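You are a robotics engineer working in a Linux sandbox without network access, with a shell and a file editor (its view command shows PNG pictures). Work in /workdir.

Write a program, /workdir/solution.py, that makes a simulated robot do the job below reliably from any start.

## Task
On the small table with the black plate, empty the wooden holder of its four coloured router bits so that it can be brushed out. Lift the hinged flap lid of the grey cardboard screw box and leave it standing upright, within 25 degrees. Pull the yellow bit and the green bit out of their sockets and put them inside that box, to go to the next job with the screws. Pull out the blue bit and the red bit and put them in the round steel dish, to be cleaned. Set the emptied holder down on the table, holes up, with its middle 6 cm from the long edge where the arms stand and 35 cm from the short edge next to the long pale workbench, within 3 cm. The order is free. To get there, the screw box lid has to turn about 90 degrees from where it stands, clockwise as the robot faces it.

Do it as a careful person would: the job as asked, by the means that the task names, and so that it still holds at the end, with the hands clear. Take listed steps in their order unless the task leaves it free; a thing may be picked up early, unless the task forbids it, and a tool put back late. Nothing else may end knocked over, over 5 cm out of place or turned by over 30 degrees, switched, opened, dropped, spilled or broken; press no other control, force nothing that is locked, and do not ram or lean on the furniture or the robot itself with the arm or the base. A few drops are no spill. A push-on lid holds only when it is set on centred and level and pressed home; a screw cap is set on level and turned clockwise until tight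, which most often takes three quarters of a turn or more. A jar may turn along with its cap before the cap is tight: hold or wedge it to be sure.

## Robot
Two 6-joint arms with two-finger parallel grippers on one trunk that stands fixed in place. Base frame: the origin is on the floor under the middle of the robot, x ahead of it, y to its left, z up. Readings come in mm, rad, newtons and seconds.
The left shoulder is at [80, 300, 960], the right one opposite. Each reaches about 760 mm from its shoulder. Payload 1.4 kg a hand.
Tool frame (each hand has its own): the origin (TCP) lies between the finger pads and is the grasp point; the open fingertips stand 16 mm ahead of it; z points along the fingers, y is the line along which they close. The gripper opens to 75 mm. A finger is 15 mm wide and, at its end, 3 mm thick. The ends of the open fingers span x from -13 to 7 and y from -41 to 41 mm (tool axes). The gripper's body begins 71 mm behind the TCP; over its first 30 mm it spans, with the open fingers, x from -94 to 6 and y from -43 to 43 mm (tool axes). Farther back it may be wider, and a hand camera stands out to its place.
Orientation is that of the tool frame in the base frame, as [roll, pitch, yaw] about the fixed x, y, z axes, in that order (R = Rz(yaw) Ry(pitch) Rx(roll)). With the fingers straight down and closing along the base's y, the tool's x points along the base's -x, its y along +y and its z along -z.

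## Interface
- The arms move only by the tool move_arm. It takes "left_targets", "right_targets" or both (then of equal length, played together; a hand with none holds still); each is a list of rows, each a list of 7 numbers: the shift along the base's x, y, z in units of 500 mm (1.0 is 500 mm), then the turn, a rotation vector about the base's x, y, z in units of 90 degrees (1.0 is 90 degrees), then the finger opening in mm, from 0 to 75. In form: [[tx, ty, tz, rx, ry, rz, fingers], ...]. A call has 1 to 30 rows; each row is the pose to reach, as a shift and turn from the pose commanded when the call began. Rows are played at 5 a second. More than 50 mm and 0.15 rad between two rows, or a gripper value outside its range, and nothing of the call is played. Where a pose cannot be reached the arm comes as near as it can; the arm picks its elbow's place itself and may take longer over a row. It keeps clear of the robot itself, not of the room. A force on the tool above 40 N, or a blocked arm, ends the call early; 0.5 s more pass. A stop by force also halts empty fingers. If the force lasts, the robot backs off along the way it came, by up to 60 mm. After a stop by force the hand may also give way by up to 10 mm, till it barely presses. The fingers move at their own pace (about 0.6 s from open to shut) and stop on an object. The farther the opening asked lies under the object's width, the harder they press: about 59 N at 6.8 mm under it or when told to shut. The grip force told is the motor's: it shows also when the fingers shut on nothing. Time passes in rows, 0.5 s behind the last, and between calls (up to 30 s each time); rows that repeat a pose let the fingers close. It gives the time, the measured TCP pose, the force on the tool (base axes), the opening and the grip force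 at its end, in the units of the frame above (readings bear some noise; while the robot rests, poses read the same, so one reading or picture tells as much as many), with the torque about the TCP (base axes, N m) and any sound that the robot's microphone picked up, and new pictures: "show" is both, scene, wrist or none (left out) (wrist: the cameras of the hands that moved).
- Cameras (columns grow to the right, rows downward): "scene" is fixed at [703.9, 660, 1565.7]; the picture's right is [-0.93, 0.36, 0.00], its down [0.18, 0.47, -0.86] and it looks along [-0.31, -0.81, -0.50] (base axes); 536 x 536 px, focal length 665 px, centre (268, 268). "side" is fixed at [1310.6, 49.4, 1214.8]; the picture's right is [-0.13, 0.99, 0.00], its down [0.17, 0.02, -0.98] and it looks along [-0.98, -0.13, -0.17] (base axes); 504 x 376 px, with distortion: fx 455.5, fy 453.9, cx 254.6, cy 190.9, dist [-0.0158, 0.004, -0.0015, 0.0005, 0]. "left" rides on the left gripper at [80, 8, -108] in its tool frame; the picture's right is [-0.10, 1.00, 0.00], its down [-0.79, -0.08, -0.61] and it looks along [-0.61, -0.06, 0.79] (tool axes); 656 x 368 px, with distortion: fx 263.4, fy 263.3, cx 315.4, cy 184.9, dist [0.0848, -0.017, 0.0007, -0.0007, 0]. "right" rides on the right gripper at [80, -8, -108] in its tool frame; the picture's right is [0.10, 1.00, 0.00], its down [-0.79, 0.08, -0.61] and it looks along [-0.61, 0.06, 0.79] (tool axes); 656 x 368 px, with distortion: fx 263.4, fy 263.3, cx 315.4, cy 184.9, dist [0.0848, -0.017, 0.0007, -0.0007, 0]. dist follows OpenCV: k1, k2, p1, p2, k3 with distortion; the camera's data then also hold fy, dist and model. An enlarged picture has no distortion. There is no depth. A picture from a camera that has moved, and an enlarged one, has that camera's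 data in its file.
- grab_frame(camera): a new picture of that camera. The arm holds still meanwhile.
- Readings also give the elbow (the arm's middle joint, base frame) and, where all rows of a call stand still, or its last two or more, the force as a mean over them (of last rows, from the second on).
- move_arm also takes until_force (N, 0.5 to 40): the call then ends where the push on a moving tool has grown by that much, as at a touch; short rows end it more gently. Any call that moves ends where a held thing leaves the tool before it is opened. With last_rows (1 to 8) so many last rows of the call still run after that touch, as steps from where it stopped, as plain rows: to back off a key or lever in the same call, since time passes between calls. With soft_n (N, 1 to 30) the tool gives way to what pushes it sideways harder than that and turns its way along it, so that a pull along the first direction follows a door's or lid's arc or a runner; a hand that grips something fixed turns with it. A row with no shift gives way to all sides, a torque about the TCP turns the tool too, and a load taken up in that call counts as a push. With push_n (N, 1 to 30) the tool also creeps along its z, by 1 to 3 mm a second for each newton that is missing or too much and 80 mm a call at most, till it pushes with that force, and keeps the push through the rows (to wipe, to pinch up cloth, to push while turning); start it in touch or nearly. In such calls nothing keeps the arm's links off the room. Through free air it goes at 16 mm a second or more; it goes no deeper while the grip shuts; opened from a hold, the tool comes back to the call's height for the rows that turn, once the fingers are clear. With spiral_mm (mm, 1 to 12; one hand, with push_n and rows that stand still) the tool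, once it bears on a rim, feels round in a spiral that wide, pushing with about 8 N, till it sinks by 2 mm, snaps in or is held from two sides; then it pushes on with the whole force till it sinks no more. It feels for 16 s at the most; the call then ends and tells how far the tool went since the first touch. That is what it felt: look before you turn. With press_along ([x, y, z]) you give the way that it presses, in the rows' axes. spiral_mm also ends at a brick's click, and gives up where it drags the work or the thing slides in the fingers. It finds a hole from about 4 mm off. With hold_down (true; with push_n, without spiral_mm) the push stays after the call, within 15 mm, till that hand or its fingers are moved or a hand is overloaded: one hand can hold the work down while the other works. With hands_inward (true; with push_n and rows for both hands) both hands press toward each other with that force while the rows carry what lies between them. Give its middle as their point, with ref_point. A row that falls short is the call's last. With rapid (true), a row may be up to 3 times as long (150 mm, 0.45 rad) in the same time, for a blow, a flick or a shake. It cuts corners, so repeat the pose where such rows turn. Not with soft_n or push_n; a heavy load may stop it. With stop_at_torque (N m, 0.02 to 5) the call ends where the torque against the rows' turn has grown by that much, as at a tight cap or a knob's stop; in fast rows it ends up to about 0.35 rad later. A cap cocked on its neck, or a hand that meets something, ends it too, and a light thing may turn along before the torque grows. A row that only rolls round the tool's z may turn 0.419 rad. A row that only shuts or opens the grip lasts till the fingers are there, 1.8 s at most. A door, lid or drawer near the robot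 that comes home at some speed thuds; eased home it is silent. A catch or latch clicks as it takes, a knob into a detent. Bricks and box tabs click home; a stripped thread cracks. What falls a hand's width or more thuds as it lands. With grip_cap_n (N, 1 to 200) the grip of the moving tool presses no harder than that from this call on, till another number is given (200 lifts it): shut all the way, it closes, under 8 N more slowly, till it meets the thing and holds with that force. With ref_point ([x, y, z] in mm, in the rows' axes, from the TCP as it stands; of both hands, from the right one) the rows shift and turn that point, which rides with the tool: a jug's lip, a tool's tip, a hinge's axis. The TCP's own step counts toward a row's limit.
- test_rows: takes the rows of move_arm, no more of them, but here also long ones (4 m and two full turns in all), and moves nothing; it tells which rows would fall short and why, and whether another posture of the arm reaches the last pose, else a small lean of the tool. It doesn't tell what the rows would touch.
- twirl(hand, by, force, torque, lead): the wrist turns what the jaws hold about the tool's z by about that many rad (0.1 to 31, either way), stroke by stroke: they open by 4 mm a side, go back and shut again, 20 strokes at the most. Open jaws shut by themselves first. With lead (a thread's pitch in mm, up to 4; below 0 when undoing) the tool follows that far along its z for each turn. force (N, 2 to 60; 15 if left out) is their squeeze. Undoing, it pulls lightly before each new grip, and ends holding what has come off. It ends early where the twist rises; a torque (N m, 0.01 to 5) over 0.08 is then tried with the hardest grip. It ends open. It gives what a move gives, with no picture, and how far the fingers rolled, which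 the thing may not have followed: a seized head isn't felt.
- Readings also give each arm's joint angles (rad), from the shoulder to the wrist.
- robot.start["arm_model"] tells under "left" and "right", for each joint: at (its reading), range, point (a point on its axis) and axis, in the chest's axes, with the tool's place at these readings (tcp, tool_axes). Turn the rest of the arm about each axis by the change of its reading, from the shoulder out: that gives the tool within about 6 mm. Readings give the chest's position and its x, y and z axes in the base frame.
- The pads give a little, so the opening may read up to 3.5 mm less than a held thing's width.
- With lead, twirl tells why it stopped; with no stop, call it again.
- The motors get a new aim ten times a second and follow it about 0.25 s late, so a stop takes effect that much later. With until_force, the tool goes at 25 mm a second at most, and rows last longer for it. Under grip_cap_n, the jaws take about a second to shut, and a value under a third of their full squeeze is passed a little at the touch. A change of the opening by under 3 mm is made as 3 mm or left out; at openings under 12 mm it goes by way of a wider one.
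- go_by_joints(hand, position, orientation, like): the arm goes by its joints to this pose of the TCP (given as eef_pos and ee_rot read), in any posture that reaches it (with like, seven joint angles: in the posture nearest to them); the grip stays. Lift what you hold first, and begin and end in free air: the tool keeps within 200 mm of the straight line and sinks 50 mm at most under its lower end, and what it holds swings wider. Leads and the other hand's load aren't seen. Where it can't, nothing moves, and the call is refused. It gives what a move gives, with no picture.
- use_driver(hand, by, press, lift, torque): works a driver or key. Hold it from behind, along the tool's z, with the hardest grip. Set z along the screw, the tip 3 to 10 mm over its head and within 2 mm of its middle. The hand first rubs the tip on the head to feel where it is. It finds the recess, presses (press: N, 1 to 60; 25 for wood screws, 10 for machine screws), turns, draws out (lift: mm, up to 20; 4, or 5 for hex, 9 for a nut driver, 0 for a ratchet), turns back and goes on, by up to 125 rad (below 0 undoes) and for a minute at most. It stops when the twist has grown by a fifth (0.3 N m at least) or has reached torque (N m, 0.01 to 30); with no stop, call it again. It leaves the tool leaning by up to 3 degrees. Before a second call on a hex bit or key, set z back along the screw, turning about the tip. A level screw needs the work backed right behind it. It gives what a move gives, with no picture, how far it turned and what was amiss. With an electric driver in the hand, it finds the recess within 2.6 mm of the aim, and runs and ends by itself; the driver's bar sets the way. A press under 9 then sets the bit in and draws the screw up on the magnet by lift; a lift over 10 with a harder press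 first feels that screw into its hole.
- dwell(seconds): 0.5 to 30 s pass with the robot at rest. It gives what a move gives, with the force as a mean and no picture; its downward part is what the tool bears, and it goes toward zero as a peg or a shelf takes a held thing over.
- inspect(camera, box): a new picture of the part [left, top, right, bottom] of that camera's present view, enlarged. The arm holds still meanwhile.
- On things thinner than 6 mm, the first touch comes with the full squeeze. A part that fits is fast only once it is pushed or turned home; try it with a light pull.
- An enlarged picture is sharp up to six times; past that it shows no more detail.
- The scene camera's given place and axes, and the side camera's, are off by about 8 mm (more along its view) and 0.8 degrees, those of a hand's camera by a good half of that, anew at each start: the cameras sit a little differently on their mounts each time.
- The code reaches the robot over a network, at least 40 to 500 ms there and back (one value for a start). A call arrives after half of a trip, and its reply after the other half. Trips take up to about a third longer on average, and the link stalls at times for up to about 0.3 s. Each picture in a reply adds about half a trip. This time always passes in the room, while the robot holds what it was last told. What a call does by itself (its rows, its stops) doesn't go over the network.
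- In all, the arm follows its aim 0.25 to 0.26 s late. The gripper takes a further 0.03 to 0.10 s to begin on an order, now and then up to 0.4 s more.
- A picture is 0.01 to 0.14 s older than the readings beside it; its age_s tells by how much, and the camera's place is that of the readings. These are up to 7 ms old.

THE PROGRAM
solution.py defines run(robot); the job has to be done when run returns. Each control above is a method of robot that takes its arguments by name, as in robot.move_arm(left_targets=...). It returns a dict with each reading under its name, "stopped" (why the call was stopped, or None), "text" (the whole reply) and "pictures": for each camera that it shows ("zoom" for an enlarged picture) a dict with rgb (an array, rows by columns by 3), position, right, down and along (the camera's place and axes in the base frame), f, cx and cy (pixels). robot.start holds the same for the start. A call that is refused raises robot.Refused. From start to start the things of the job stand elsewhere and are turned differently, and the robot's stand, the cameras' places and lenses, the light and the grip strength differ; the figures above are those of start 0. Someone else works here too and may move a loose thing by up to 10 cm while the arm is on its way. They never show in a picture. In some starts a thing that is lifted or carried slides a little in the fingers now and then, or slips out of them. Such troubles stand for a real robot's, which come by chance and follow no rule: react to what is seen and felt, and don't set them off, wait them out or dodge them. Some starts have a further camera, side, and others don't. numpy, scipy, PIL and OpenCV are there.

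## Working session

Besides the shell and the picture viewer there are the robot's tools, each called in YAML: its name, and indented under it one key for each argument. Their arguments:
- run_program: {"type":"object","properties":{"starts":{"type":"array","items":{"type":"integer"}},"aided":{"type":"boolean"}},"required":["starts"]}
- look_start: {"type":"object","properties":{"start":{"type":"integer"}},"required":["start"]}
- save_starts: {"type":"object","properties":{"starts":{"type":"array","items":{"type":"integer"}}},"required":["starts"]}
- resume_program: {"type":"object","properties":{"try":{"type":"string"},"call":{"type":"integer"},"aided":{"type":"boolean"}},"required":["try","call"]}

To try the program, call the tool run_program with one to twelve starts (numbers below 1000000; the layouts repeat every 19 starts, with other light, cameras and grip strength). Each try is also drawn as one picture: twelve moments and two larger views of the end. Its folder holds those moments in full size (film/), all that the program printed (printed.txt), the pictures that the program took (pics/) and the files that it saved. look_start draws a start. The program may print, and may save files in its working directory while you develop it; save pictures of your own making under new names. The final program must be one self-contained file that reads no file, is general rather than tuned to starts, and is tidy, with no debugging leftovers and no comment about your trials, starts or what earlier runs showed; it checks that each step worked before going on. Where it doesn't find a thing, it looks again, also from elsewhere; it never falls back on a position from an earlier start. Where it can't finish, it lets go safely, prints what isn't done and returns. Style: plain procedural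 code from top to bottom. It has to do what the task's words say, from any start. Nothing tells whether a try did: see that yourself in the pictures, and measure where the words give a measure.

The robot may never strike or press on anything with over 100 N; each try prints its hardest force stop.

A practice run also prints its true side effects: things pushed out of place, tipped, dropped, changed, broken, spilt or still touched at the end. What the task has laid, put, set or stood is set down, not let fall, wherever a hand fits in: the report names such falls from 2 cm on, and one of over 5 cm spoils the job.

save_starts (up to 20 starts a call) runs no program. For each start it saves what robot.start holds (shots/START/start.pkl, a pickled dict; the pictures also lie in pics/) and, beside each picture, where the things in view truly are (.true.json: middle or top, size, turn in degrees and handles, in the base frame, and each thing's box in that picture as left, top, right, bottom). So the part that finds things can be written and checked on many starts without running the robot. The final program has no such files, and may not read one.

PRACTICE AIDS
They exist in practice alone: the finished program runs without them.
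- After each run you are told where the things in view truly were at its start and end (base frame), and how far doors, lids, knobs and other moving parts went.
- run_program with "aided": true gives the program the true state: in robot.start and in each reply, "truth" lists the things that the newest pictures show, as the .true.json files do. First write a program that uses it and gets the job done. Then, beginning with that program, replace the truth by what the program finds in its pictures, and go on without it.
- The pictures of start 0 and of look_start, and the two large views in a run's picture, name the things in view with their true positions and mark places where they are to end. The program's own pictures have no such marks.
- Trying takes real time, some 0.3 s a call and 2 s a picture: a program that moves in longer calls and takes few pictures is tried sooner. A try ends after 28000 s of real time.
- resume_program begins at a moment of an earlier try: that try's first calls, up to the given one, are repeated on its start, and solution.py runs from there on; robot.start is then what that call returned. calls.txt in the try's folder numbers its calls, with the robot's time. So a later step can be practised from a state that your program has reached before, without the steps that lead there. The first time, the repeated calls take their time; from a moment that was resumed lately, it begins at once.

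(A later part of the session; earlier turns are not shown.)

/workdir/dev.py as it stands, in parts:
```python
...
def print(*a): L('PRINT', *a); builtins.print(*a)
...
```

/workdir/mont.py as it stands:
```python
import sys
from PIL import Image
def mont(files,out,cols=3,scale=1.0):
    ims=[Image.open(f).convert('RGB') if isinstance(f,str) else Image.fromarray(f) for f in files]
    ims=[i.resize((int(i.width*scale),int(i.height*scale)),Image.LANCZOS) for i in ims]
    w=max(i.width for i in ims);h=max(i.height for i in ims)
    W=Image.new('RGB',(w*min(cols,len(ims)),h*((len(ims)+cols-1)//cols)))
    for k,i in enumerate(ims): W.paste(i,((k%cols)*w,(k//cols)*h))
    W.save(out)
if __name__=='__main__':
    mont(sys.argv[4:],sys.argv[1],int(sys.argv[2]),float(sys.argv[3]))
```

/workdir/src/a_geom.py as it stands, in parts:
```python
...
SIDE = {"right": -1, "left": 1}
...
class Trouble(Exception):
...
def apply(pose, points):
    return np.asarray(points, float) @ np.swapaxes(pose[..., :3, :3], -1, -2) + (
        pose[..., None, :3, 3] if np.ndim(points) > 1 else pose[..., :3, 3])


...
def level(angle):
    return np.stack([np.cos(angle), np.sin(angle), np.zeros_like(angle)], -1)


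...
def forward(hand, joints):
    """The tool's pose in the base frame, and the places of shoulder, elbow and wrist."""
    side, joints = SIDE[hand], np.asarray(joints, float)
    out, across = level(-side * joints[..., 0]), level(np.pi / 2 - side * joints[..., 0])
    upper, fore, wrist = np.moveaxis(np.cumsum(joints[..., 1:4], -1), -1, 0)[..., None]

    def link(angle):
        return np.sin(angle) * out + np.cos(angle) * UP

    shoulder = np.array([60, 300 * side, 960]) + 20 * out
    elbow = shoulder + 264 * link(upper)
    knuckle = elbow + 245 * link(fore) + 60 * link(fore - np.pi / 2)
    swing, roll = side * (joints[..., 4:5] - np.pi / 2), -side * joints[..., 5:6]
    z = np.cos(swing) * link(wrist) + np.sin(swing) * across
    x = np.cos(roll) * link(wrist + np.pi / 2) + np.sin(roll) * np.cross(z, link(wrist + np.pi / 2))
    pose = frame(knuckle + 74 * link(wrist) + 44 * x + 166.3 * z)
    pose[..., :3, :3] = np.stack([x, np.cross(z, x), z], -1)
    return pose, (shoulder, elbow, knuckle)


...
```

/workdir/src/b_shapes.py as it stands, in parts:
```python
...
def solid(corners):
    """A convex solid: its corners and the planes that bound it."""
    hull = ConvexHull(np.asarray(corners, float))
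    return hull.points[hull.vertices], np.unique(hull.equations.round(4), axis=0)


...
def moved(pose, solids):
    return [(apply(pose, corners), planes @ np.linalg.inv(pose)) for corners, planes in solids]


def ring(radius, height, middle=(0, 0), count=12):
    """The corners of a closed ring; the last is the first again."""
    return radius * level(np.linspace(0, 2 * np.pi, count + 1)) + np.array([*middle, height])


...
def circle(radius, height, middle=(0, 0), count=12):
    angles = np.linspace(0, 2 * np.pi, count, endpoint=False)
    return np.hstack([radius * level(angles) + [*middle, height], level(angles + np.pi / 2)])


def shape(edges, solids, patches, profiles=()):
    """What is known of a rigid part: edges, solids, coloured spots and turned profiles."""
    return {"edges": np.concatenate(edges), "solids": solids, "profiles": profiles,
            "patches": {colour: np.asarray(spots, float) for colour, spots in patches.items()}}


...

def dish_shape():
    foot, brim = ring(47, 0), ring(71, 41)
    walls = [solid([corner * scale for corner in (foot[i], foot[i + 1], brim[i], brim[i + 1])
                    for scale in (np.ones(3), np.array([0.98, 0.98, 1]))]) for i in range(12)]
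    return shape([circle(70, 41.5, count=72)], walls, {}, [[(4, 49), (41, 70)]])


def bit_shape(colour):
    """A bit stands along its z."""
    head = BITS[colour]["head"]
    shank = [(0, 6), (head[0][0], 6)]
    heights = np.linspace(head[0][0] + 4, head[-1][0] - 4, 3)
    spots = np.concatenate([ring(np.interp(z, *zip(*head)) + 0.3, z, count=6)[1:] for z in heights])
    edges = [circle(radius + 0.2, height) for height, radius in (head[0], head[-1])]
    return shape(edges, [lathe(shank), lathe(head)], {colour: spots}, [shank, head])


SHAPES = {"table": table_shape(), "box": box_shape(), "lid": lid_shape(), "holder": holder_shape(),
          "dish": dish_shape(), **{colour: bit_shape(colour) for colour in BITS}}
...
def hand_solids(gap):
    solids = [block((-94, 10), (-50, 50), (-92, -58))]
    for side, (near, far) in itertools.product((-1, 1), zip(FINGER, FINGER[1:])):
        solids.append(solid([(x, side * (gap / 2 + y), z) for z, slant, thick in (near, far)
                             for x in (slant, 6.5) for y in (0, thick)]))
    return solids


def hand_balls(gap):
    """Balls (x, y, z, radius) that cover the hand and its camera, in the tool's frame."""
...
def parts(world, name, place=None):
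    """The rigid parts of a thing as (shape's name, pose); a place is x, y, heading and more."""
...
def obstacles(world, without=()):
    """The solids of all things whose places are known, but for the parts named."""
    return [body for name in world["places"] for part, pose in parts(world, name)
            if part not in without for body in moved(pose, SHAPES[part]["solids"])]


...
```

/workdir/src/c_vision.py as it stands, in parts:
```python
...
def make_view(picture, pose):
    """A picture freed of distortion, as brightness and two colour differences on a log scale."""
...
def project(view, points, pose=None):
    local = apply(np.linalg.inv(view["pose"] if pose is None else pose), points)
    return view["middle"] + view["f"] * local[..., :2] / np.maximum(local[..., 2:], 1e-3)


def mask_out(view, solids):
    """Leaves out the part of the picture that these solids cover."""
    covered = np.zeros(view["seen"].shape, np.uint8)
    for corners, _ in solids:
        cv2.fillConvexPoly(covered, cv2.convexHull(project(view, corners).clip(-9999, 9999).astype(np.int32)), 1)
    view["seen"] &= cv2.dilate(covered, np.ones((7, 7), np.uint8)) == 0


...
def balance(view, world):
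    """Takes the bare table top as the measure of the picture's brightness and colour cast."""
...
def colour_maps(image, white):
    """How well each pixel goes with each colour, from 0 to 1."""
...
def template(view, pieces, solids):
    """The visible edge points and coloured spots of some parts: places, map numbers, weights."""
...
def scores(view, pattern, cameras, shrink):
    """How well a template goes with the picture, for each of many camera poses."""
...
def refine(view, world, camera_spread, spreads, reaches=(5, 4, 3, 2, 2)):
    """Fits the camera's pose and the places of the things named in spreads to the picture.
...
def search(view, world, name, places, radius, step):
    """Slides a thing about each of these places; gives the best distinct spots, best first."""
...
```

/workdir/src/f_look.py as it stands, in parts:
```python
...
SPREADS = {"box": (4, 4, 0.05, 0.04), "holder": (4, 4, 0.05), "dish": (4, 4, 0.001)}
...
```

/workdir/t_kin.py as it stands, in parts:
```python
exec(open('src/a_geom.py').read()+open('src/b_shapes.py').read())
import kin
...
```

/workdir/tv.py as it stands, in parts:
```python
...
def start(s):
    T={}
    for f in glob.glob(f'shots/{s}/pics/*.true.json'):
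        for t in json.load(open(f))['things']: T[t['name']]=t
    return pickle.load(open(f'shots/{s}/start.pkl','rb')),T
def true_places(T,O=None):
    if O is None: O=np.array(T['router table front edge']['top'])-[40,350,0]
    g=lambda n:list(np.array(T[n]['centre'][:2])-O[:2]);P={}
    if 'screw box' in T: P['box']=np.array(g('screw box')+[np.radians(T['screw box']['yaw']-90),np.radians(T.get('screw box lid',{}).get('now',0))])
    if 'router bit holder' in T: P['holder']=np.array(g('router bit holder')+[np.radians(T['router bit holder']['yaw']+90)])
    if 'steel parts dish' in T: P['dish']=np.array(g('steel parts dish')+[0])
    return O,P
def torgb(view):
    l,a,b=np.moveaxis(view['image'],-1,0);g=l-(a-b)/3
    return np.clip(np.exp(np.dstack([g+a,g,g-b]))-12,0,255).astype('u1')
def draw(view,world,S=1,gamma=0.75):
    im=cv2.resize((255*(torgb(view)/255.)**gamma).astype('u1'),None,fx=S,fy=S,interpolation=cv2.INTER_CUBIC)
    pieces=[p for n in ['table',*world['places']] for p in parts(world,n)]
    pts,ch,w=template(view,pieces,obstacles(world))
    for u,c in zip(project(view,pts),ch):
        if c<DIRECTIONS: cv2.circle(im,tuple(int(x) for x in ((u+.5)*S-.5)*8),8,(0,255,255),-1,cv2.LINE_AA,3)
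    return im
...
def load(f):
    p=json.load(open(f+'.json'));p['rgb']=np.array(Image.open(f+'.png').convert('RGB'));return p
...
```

```bash
cd /workdir; cut -c1-250 runs/007_start0/log.txt | grep -v "set_fingers\|settle\|follow" | head -32; echo; cut -c1-250 runs/007_start8/log.txt | sed -n '/plan_lid/,$p' | head -42; python mont.py pics/a.png 4 0.8 runs/007_start1/pics/00[2-5]*.png runs/007_start3/pics/00[2-3]*.png runs/007_start15/pics/00[2-3]*.png
```

```text
   0.0 #5 find ('dish',) True dish [-71.8 178.6   0. ] 0s
   0.0 #7 find ('holder',) True dish [-71.8 178.6   0. ] holder [0.5 0.9 0.1] 1s
   0.0 #9 find ('box',) True dish [-71.8 178.6   0. ] holder [0.5 0.9 0.1] box [ 0.4  0.6 93.5 -0. ] 1s
   0.0 #9 mount [  80.6   -9.5 -108.1] 0.87
   0.0 #9 mount [  78.9    9.1 -105.2] 0.83
   0.0 #9 plan_carry red right -1.8 p12 s-22 r-61 2s
  11.3 #11   travel right [ 59.5 218.8 168.7] err [-0.5 -1.2 -1.3] gap 74.9 F [-4.4, -2.8, -3.3]
  11.3 #12 look right at [ 68.2 208.2 158.2] surprise [  8.7 -10.5 -10.6] [0.  5.2 1.7] {'table': '0.76/223', 'dish': '0.36/55', 'holder': '0.72/243', 'box': '0.73/173'} dish [-71.8 178.6   0. ] holder [-0.5  0.  -0.2] box [ 0.4  0.1 92.7 -0.7]
  14.4 #13   travel right [125.7 177.4 102.9] err [-0.3 -0.1 -1.7] gap 74.9 F [-7.4, -1.1, -3.9]
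  14.4 #14 look right at [127.9 179.  105.5] surprise [2.2 1.5 2.6] [ 0.2 -0.1  0.1] {'table': '0.81/166', 'dish': '0.31/91', 'holder': '0.73/127', 'box': '0.00/0'} dish [-71.8 178.6   0. ] holder [-0.  -0.1 -0.2] box [ 0.4  0.1 92.7 -0.7]
  14.4 #14 approach red True -1.8 p17 s-19 r-58 fall 0
  17.4 #16   travel right [125.1 171.6  99.9] err [-0.5 -1.7 -3.8] gap 27.0 F [7.4, 1.3, 2.9]
  23.6 #21    truth yellow [130. 129.  34.] yaw -51.0 tilt 0 now None
  23.6 #21    truth green [129.  97.  42.] yaw -32.0 tilt 0 now None
  23.6 #21    truth blue [130. 161.  35.] yaw -71.0 tilt 0 now None
  23.6 #21    truth red [131. 192.  39.] yaw -90.0 tilt 0 now None
  23.6 #21    truth holder [130. 145.  15.] yaw -92.0 tilt 0 now None
  25.6 #22    truth red [129. 192.  80.] yaw -90.0 tilt 0 now None
  29.5 #23    truth red [173. 434.  50.] yaw -55.0 tilt 45 now None
  29.5 #23   travel right [150.1 432.8  73.1] err [ -3.1  -2.8 -15. ] gap 14.8 F [4.6, 6.4, 0.6]
  29.5 #24 look right at [159.4 431.9  65.3] surprise [ 9.3 -0.9 -7.8] [-2.2  0.4  0.4] {'table': '0.72/65', 'dish': '0.42/57', 'holder': '0.00/0', 'box': '0.00/0'} dish [-71.8 178.6   0. ] holder [-1.  -0.1 -0.2] box [ 0.4  0.1 92.7 -0.7]
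  29.5 #24 PRINT the dish is not where it was
  29.5 #29 find ('dish',) False dish [-71.8 178.6   0. ] holder [-1.  -0.1 -0.2] box [ 0.4  0.1 92.7 -0.7] 0s
  29.5 #29 approach dish False -9.8 p47 s6 r-83 fall 24
  34.1 #30    truth red [162. 385.  94.] yaw -87.0 tilt 46 now None
  34.1 #30   travel right [146.6 393.5 107. ] err [-2.6  0.8 -2.6] gap 14.8 F [-6.1, -9.2, -4.6]
  34.1 #31 look right at [147.7 392.3 109.6] surprise [ 1.  -1.1  2.6] [-0.1 -0.7 -0.1] {'table': '0.71/113', 'dish': '0.59/48', 'holder': '0.00/0', 'box': '0.00/0'} dish [-68.1 107.1   0. ] holder [-1.  -0.1 -0.2] box [ 0.4  0.1 92.7 -0.7]
  34.1 #31 approach dish True -10.0 p38 s26 r-58 fall 24
  35.6 #32    truth red [195. 390.  71.] yaw -87.0 tilt 46 now None
  35.6 #32   travel right [181.8 395.8  87.2] err [-2.3 -0.5 -5.5] gap 14.8 F [-11.2, -11.0, -5.3]
  37.6 #33    truth red [195. 391.  27.] yaw -86.0 tilt 46 now None
  38.9 #34    truth red [286. 478.   8.] yaw -162.0 tilt 87 now None

  70.5 #46 plan_lid ('-3.8', 'p91 s45 r-90', array([5. , 2.5, 2.5, 2.8, 3.1, 3.3, 3.4, 3.4, 3.3, 3.3])) 0s
  75.0 #47   travel right [297.2 104.6 124. ] err [ 0.  -0.9 -4.8] gap 33.0 F [6.1, 3.8, -2.3]
  75.0 #48 look right at [299.3 104.8 121.8] surprise [ 2.1  0.2 -2.2] [ 1.1 -0.6 -0.8] {'table': '0.77/22', 'dish': '0.00/0', 'holder': '0.00/0', 'box': '0.74/226'} dish [-5.4 -2.  -0. ] holder [ 1.1  0.3 -0.2] box [  0.3   0.2 134.4  -1.1]
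  75.0 #48 approach box True -3.8 p91 s44 r-91 fall 0
  76.8 #49   set_fingers right [298.9 104.5 122.6] err [-0.2 -1.  -4.1] gap 0.0 F [5.6, 3.4, -2.1]
  78.0 #50    !! None ['the right forearm leant on something, up to 6 N']
  78.0 #50    truth yellow [131. 128.  35.] yaw -53.0 tilt 6 now None
  78.0 #50    truth holder [129. 145.  15.] yaw -90.0 tilt 0 now None
  78.0 #50   travel right [325.3 108.8  76.6] err [-0.1  0.5 13.4] gap 0.0 F [-10.3, -6.0, 4.8]
  79.1 #51    !! None ['the right forearm leant on something, up to 7 N']
  79.1 #51    truth yellow [134. 127.  36.] yaw -61.0 tilt 14 now None
  79.1 #51    truth green [133.  97.  44.] yaw -30.0 tilt 5 now None
  79.1 #51    truth holder [130. 145.  17.] yaw -90.0 tilt 5 now None
  79.1 #51   follow right [336.2 107.8  82.1] err [-0.3 10.9 28.6] gap 0.0 F [-2.4, 1.6, 3.8]
  80.0 #52    !! None ['the right forearm leant on something, up to 10 N']
  80.0 #52    truth green [132.  97.  44.] yaw -30.0 tilt 5 now None
  80.8 #53    !! None ['the right forearm leant on something, up to 12 N']
  80.8 #53    truth yellow [134. 127.  36.] yaw -62.0 tilt 14 now None
  80.8 #53    truth green [132.  97.  43.] yaw -30.0 tilt 4 now None
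  80.8 #53    truth holder [130. 145.  17.] yaw -90.0 tilt 4 now None
  81.7 #54    !! None ['the right forearm leant on something, up to 12 N']
  81.7 #54    truth holder [130. 145.  16.] yaw -90.0 tilt 4 now None
  81.7 #54   settle right [336.3 107.   79.2] err [-0.3 10.2 25.7] gap 0.0 F [1.2, 3.6, 7.1]
  85.3 #55    !! None ['the right forearm leant on something, up to 11 N']
  85.3 #55    truth yellow [145. 109.  35.] yaw -66.0 tilt 11 now None
  85.3 #55    truth green [142.  80.  42.] yaw -31.0 tilt 0 now None
  85.3 #55    truth holder [144. 128.  15.] yaw -92.0 tilt 0 now None
  88.9 #56   follow right [400.1  30.5 168.2] err [ 1.3 -2.8 -5. ] gap 0.0 F [-0.4, 0.1, -2.7]
  88.9 #57 PRINT lid -1.1577999340747593
  88.9 #57 plan_carry green right -2.2 p17 s-66 r-75 5s
 101.3 #59   travel right [123.9  41.8  81.7] err [ 0.8 -1.9 -1.1] gap 0.0 F [0.9, -0.7, 2.9]
 101.3 #60 look right at [108.4  37.6  83.3] surprise [-15.4  -4.2   1.6] [-0.3 -1.5  0.9] {'table': '0.48/189', 'dish': '0.65/100', 'holder': '0.54/182', 'box': '0.00/0'} dish [-6.6 -1.5 -0. ] holder [-14.9  17.3  -0.2] box [ -0.1  -0.3 134.9  -1.2]
 101.3 #60 PRINT the holder is not where it was
 101.3 #62 find ('holder',) True dish [-6.6 -1.5 -0. ] holder [ 0.9 -0.  -2.3] box [ -0.1  -0.3 134.9  -1.2] 1s
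 101.3 #62 approach green False -2.2 p18 s-66 r-72 fall 0
 101.3 #62 plan_carry green right -2.2 p17 s-66 r-73 5s
 108.3 #63   travel right [134.6  25.3  82.3] err [-0.7 -1.5 -0.5] gap 0.0 F [-8.5, 4.6, -1.5]
 108.3 #64 look right at [149.   29.8  83.9] surprise [14.4  4.5  1.6] [-0.1  0.4 -0.6] {'table': '0.83/193', 'dish': '0.62/76', 'holder': '0.77/140', 'box': '0.69/71'} dish [-7.8 -1.  -0. ] holder [ 1.6 -0.2 -2.1] box [  1.2   0.2 134.7  -0.5]
 108.3 #64 approach green True -2.2 p16 s-66 r-75 fall 0
 110.1 #65   set_fingers right [149.5  29.3  84.9] err [ 0.4 -1.6  0.5] gap 23.9 F [-4.4, 3.0, -1.2]
 111.0 #66   travel right [138.9  38.5  83.8] err [ 0.8 -1.6 -2.7] gap 23.9 F [8.2, -3.7, 0.1]
 112.8 #67   follow right [142.7  76.4  58.3] err [-0.5  0.5 -1.3] gap 23.9 F [5.5, -2.3, 0.1]
```

View /workdir/pics/a.png

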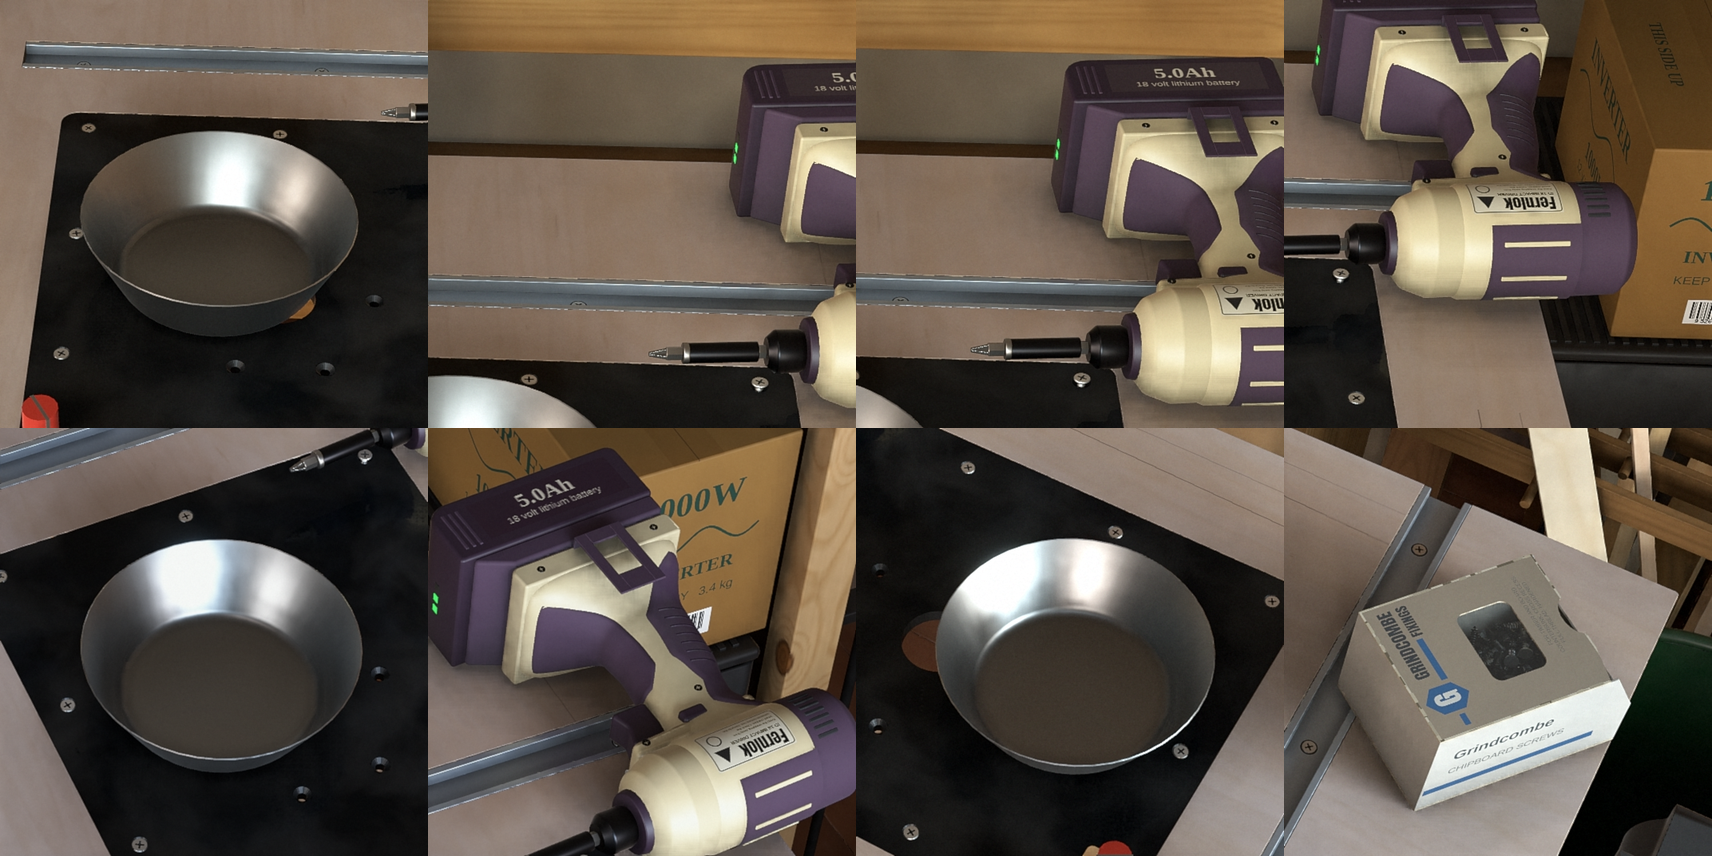

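```bash
cd /workdir; cat > t7.py <<'EOF'
exec(open('tv.py').read())
# dish shape from zooms
ims=[]
for run,s,k in (('007_start1',1,2),('007_start3',3,2),('007_start15',15,2),('007_start0',0,2)):
    v0,w=pickle.load(open('reg.pkl','rb'))[s];p=load(glob.glob(f'runs/{run}/pics/00{k}_zoom.png')[0][:-4])
    v=make_view(p,v0['pose']);w['places']={'dish':w['places']['dish']}
    pl,q=refine(v,w,(0.01,1e-5),{'dish':SPREADS['dish']},(8,5,3,2));w['places']=pl;print(q,v['f'])
    ims.append(draw(v,w,1.3))
mont(ims,'pics/a.png',2)
EOF
python t7.py
cat > t8.py <<'EOF'
exec(open('tv.py').read())
for f in sorted(glob.glob('runs/*/plays.pkl')):
    P=pickle.load(open(f,'rb'))
    if len(P)<5: continue
    prev={};R=[]
    for hand,cmds,tg,q,ld,pos,rot in P:
        c=np.vstack([prev.get(hand,cmds[0]),cmds]);prev[hand]=cmds[-1]
        # direction state
        d=np.zeros(6)
        for j in range(6):
            x=c[:,j];k=len(x)-1
            while k>0 and abs(x[-1]-x[k])<0.035:k-=1
            if abs(x[-1]-x[k])>=0.035:d[j]=np.sign(x[-1]-x[k])
        T=forward(hand,q)[0];r=np.hypot(T[0,3]-60,T[1,3]-300*SIDE[hand])
        R.append((d,(c[-1]-q)*1000,len(ld),r,T[:3,3]-pos))
    d,e,l,r,dp=map(np.array,zip(*R));print(f,len(R),'fk-read',dp.mean(0),dp.std(0))
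    for j in range(6):
        print('  j',j,*['%s%s %5.1f+-%4.1f(%2d)'%('L' if L else ' ','+' if s>0 else '-',e[m,j].mean(),e[m,j].std(),m.sum()) for L in (0,1) for s in (1,-1) for m in [(d[:,j]==s)&(l==L)] if m.any()])
EOF
python t8.py
```

```text
{'table': (np.float64(0.7454778559109393), np.int64(81)), 'dish': (np.float64(0.44525345635667485), np.int64(100))} 2420.7
{'table': (np.float64(0.8077937731286468), np.int64(62)), 'dish': (np.float64(0.4427013334305395), np.int64(79))} 2603.5
{'table': (np.float64(0.6790674634234166), np.int64(53)), 'dish': (np.float64(0.43935163657575804), np.int64(86))} 2635.3
{'table': (np.float64(0.5544018813519285), np.int64(51)), 'dish': (np.float64(0.5721534941058614), np.int64(89))} 2375.2
runs/007_start0/plays.pkl 79 fk-read [ 0.02 -0.02  0.03] [0.2  0.28 0.31]
  j 0  +   2.2+- 2.0( 5)  -  -3.8+- 1.5( 7) L+  -0.3+- 2.5( 6) L-  -3.4+- 2.6( 3)
  j 1  +  12.7+- 9.2(14)  - -13.8+- 5.2( 8) L+  16.3+- 7.1( 7) L- -19.7+- 9.8( 8)
  j 2  +   2.8+- 7.2(13)  - -13.6+-12.5(12) L+   1.4+-14.6(10) L- -19.8+-15.3(11)
  j 3  +   9.2+- 8.4(10)  -  -5.7+- 8.0(12) L+   5.6+-10.0(10) L-  -6.2+- 9.8(11)
  j 4  +   4.5+- 1.5( 2)  -  -6.2+- 2.3( 7) L+   7.8+- 7.4( 6) L-  -3.4+- 1.4( 2)
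  j 5  +   5.3+- 2.8( 5)  -  -4.7+- 6.4( 8) L+   3.0+- 1.7( 4) L-  -4.0+- 0.9( 5)
runs/007_start8/plays.pkl 47 fk-read [-0.   -0.04  0.05] [0.23 0.32 0.38]
  j 0  +   3.5+- 0.9( 6)  -  -0.9+- 1.2( 5) L+   5.5+- 0.2( 2) L-   1.3+- 0.0( 1)
  j 1  +  17.9+-13.2(10)  - -13.6+- 4.5(10) L+   7.5+-11.1( 6) L- -23.5+- 0.0( 1)
  j 2  +   3.7+- 3.1( 8)  -  -8.2+- 7.9(12) L+  -2.5+- 6.5( 5) L-  -9.0+-16.0( 5)
  j 3  +   5.7+- 5.8(10)  -  -0.8+- 4.5( 8) L+  -3.3+-12.4( 5) L- -13.5+- 8.4( 5)
  j 4  +   7.4+- 3.4( 2)  -  -6.0+- 3.0( 4) L+   6.7+- 2.2( 3)
  j 5  +   3.3+- 2.6( 5)  -  -9.8+- 2.8( 4) L+   4.7+- 2.6( 2) L-  -2.3+- 2.4( 2)
```

View /workdir/pics/a.png

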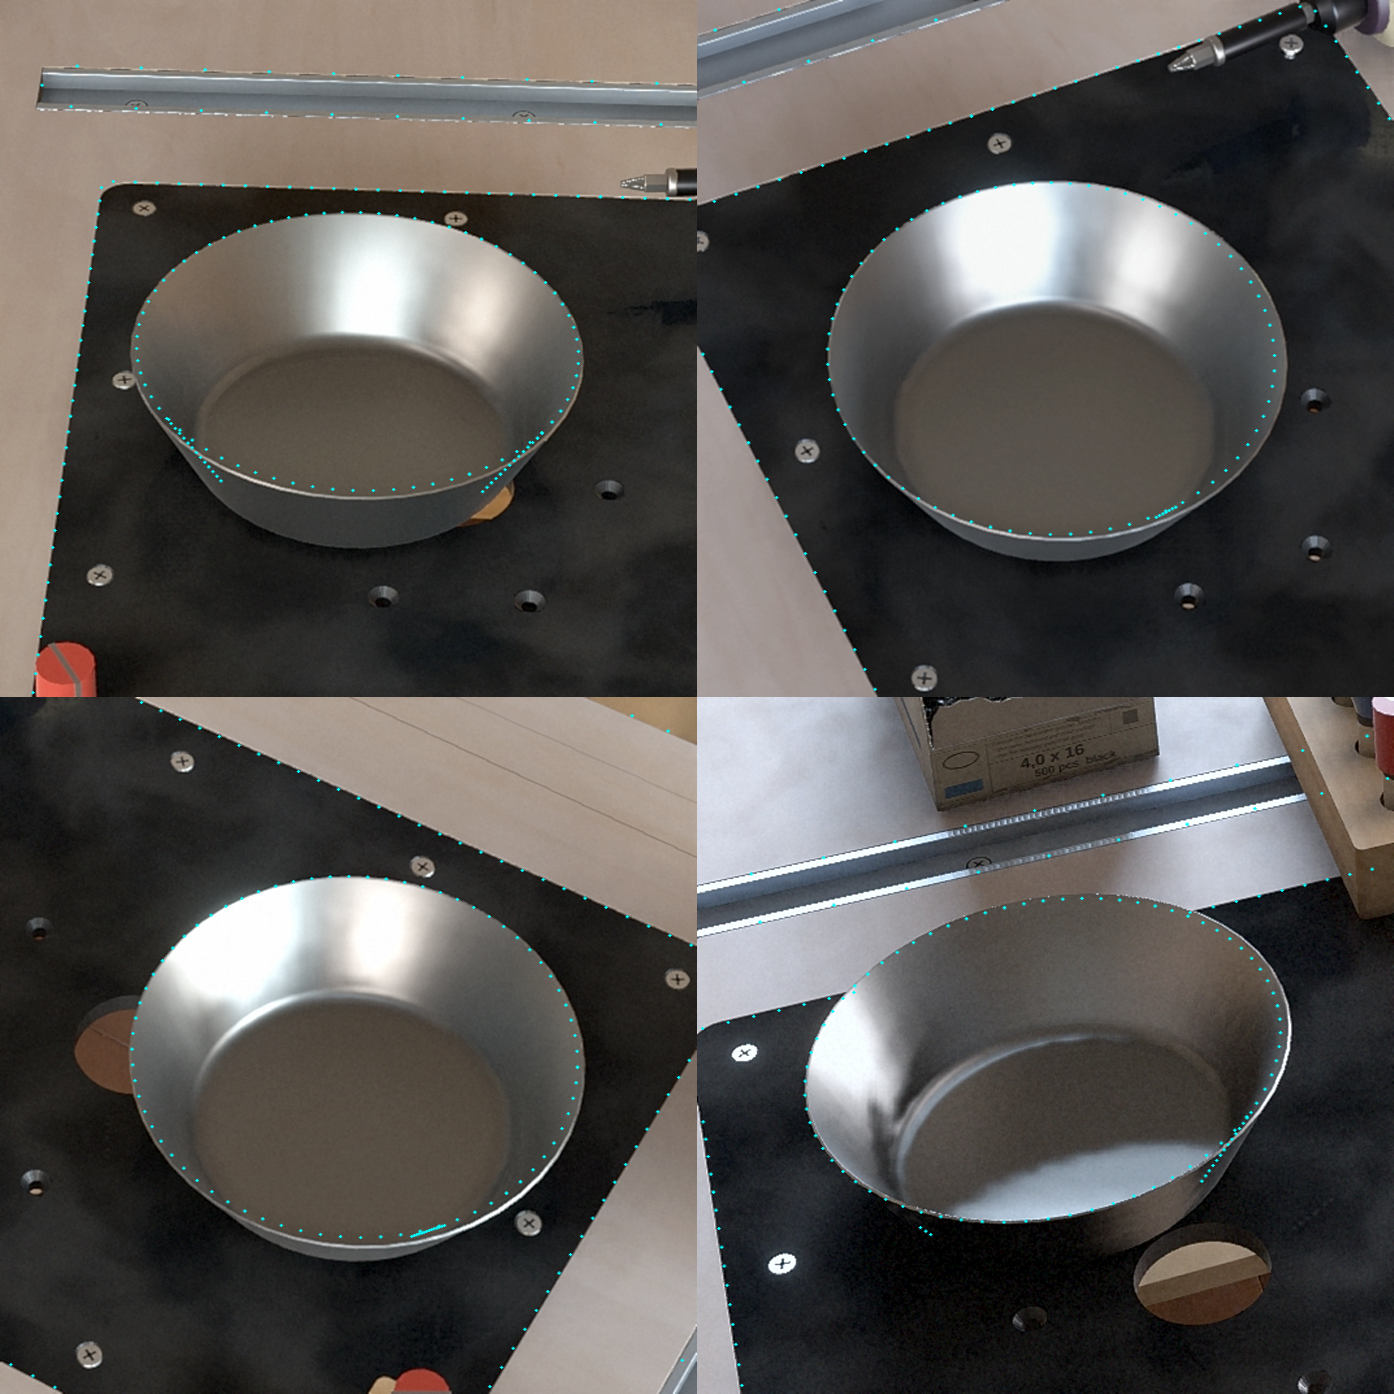

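```bash
cd /workdir; python - <<'EOF'
s=open('src/b_shapes.py').read()
a=s.index('def dish_shape');b=s.index('def bit_shape')
s=s[:a]+'''def dish_shape():
    foot, brim = ring(51, 0), ring(73.5, 40.5)
    walls = [solid([corner * scale for corner in (foot[i], foot[i + 1], brim[i], brim[i + 1])
                    for scale in (np.ones(3), np.array([0.98, 0.98, 1]))]) for i in range(12)]
    return shape([circle(71.7, 41, count=72), circle(50, 4, count=18)], walls, {}, [[(10, 57.5), (38, 71.3)]])


'''+s[b:]
open('src/b_shapes.py','w').write(s)
EOF
cat >> tv.py <<'EOF'
def rec_view(r):
    arm,w=pickle.loads(r['before']);pic=r['picture'][arm['hand']]
    v=make_view(pic,arm['mount']);mask_out(v,hand_solids(arm['gap']))
    if arm['load']: mask_out(v,moved(arm['load'][1],SHAPES[arm['load'][0]]['solids']))
    v['pose']=r['pose'];T=r['truth'];O=r['O'];P={}
    if O is not None:
        g=lambda n:list(np.array(T[n]['centre'][:2])-O[:2])
        P['box']=np.array(g('box')+[np.radians(T['box']['yaw']-90),np.radians(T['lid']['now'])]);P['holder']=np.array(g('holder')+[np.radians(T['holder']['yaw']+90)]);P['dish']=np.array(g('dish')+[0])
        if arm['load'][:1]==('holder',): del P['holder']
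    else: P=r['places']
    w=dict(w,places=P);balance(v,w)
    return v,w,arm
EOF
cat > t9.py <<'EOF'
exec(open('tv.py').read())
rng=np.random.default_rng(0)
def agree(view,world,name):
    pat=template(view,parts(world,name),obstacles(world));p=world['places'].get(name)
    if len(pat[0])<25: return np.nan
    px=view['f']/np.linalg.norm(pat[0].mean(0)-view['pose'][:3,3])
    return scores(view,pat,view['pose'][None],1 if px<1.2 else 2)[0]*(pat[2].sum()+20)/pat[2].sum()
V=[]
for f in ('runs/006_start4','runs/007_start0','runs/007_start8'):
    for r in pickle.load(open(f+'/rec.pkl','rb')): V.append(rec_view(r)[:2])
reg=pickle.load(open('reg.pkl','rb'))
for run,s in (('007_start1',1),('007_start3',3),('007_start15',15),('007_start0',0),('007_start8',8),('006_start4',4)):
    for f in sorted(glob.glob(f'runs/{run}/pics/00*_zoom.png')):
        v=make_view(load(f[:-4]),reg[s][0]['pose']);v['white']=reg[s][0]['white'];V.append((v,reg[s][1]))
V+=reg[:19]
R={}
for k,(v,w) in enumerate(V):
    kind='hand' if v['f']<300 else 'zoom' if v['f']>1100 else 'scene'
    for n in w['places']:
        tries=[(1,w['places'][n])]
        o={**w,'places':{m:p for m,p in w['places'].items() if m!=n}}
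        for i in range(2):
            c=w['places'][n].copy();c[:2]+=rng.uniform(50,100)*level(rng.uniform(0,6.3))[:2]
            tries+=[(0,p) for p in search(v,w,n,[c],20,4) if np.hypot(*(p-w['places'][n])[:2])>20]
        for good,p in tries:
            t={**w,'places':{**w['places'],n:p}};v2=dict(v)
            pl,q=refine(v2,t,(1,.003),{n:SPREADS[n]});t['places'].update(pl)
            if q[n][1]>25: R.setdefault((n,kind,good),[]).append((q[n][0],agree(v2,t,n),q[n][1],k))
    v['maps']={}
for k in sorted(R):
    x=np.array(R[k]);print(k,len(x),'share',np.percentile(x[:,0],[0,10,50,90,100]),'agree',np.nanpercentile(x[:,1],[0,10,50,90,100]),x[np.nanargmin(x[:,1]) if k[2] else np.nanargmax(x[:,1]),2:])
EOF
python t9.py
```

```text
('box', 'hand', 0) 63 share [0.13 0.25 0.34 0.48 0.62] agree [0.05 0.13 0.22 0.31 0.5 ] [39. 35.]
('box', 'hand', 1) 29 share [0.63 0.69 0.73 0.77 0.8 ] agree [0.42 0.5  0.59 0.64 0.74] [54. 10.]
('box', 'scene', 0) 38 share [0.24 0.32 0.45 0.59 0.69] agree [0.12 0.16 0.21 0.31 0.38] [228.  70.]
('box', 'scene', 1) 19 share [0.76 0.79 0.84 0.9  0.91] agree [0.43 0.49 0.62 0.66 0.69] [189.  80.]
('box', 'zoom', 0) 23 share [0.05 0.2  0.34 0.44 0.58] agree [0.1  0.14 0.19 0.31 0.39] [113.  58.]
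('box', 'zoom', 1) 11 share [0.66 0.73 0.78 0.86 0.95] agree [0.52 0.63 0.68 0.79 0.79] [58. 58.]
('dish', 'hand', 0) 57 share [0.19 0.28 0.37 0.5  0.7 ] agree [0.02 0.06 0.15 0.28 0.48] [40.  6.]
('dish', 'hand', 1) 31 share [0.58 0.64 0.77 0.84 0.9 ] agree [0.35 0.45 0.61 0.69 0.71] [72. 43.]
('dish', 'scene', 0) 38 share [0.22 0.38 0.46 0.57 0.65] agree [0.06 0.07 0.14 0.2  0.28] [90. 74.]
('dish', 'scene', 1) 19 share [0.81 0.82 0.87 0.92 0.94] agree [0.58 0.64 0.7  0.75 0.77] [95. 87.]
('dish', 'zoom', 0) 21 share [0.2  0.24 0.32 0.48 0.58] agree [0.03 0.04 0.09 0.2  0.27] [62. 60.]
('dish', 'zoom', 1) 11 share [0.69 0.7  0.77 0.85 0.9 ] agree [0.66 0.73 0.8  0.82 0.83] [98. 58.]
('holder', 'hand', 0) 47 share [0.1  0.2  0.34 0.47 0.6 ] agree [0.03 0.05 0.14 0.26 0.64] [52. 31.]
('holder', 'hand', 1) 24 share [0.31 0.66 0.74 0.81 0.82] agree [0.13 0.48 0.59 0.7  0.73] [173.  43.]
('holder', 'scene', 0) 38 share [0.15 0.22 0.37 0.57 0.63] agree [0.02 0.05 0.08 0.14 0.19] [273.  81.]
('holder', 'scene', 1) 19 share [0.8  0.81 0.86 0.89 0.91] agree [0.39 0.41 0.46 0.59 0.6 ] [274.  80.]
('holder', 'zoom', 0) 18 share [0.11 0.18 0.32 0.44 0.57] agree [0.02 0.03 0.08 0.17 0.29] [63. 58.]
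('holder', 'zoom', 1) 7 share [0.78 0.8  0.82 0.85 0.9 ] agree [0.47 0.47 0.54 0.63 0.75] [219.  60.]
```

```bash
cd /workdir; python - <<'EOF'
s=open('src/a_geom.py').read()
s=s.replace('''"""The tool's pose in the base frame, and the places of shoulder, elbow and wrist."""''','''"""The tool's pose in the base frame, and points that stand for the wrist and the forearm."""''')
s=s.replace('''    shoulder = np.array([60, 300 * side, 960]) + 20 * out
    elbow = shoulder + 264 * link(upper)
''','''    elbow = np.array([60, 300 * side, 960]) + 20 * out + 264 * link(upper)
''')
s=s.replace('''    return pose, (shoulder, elbow, knuckle)''','''    limb = [74 * link(wrist) - 35 * link(wrist + np.pi / 2), 74 * link(wrist), 37 * link(wrist)]
    limb += [-length * link(fore) for length in range(0, 200, 35)]
    return pose, knuckle[..., None, :] + np.stack(limb, -2)''')
open('src/a_geom.py','w').write(s)
EOF
cat > t10.py <<'EOF'
exec(open('tv.py').read())
reg=pickle.load(open('reg.pkl','rb'));ims=[]
for s in (0,2,10):
    st,T=start(s);O,P=true_places(T);v=reg[s][0];im=(255*(st['pictures']['scene']['rgb']/255.)**.6).astype('u1');im=cv2.resize(im,None,fx=1.2,fy=1.2)
    for h in SIDE:
        p,limb=forward(h,np.delete(st[h+'_joint angles'],2));B=hand_balls(75);B=B[B[:,3]>19]
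        for c,r in list(zip(limb,[38]*20))+list(zip(apply(p,B[:,:3]),B[:,3])):
            u=project(v,c-O)*1.2;cv2.circle(im,(int(u[0]),int(u[1])),int(1.2*r*v['f']/apply(np.linalg.inv(v['pose']),c-O)[2]),(0,255,255),1,cv2.LINE_AA)
    ims.append(im)
mont(ims,'pics/b.png',3)
R=pickle.load(open('runs/006_start4/rec.pkl','rb'));ims=[]
for r in R:
    if r['n'] in (16,21,38,52,67,82):
        v,w,arm=rec_view(r);im=torgb(v);c=colour_maps(v['image'],v['white'])
        m=np.zeros_like(im,float)
        for n,col in (('red',(255,0,0)),('blue',(0,80,255)),('green',(0,255,0)),('yellow',(255,255,0))): m+=c[n][...,None]*col
        ims+=[im,(m.clip(0,255)*v['seen'][...,None]+40*~v['seen'][...,None]).astype('u1')]
mont(ims,'pics/a.png',4,0.75)
EOF
python t10.py
```

```text
(no output)
```

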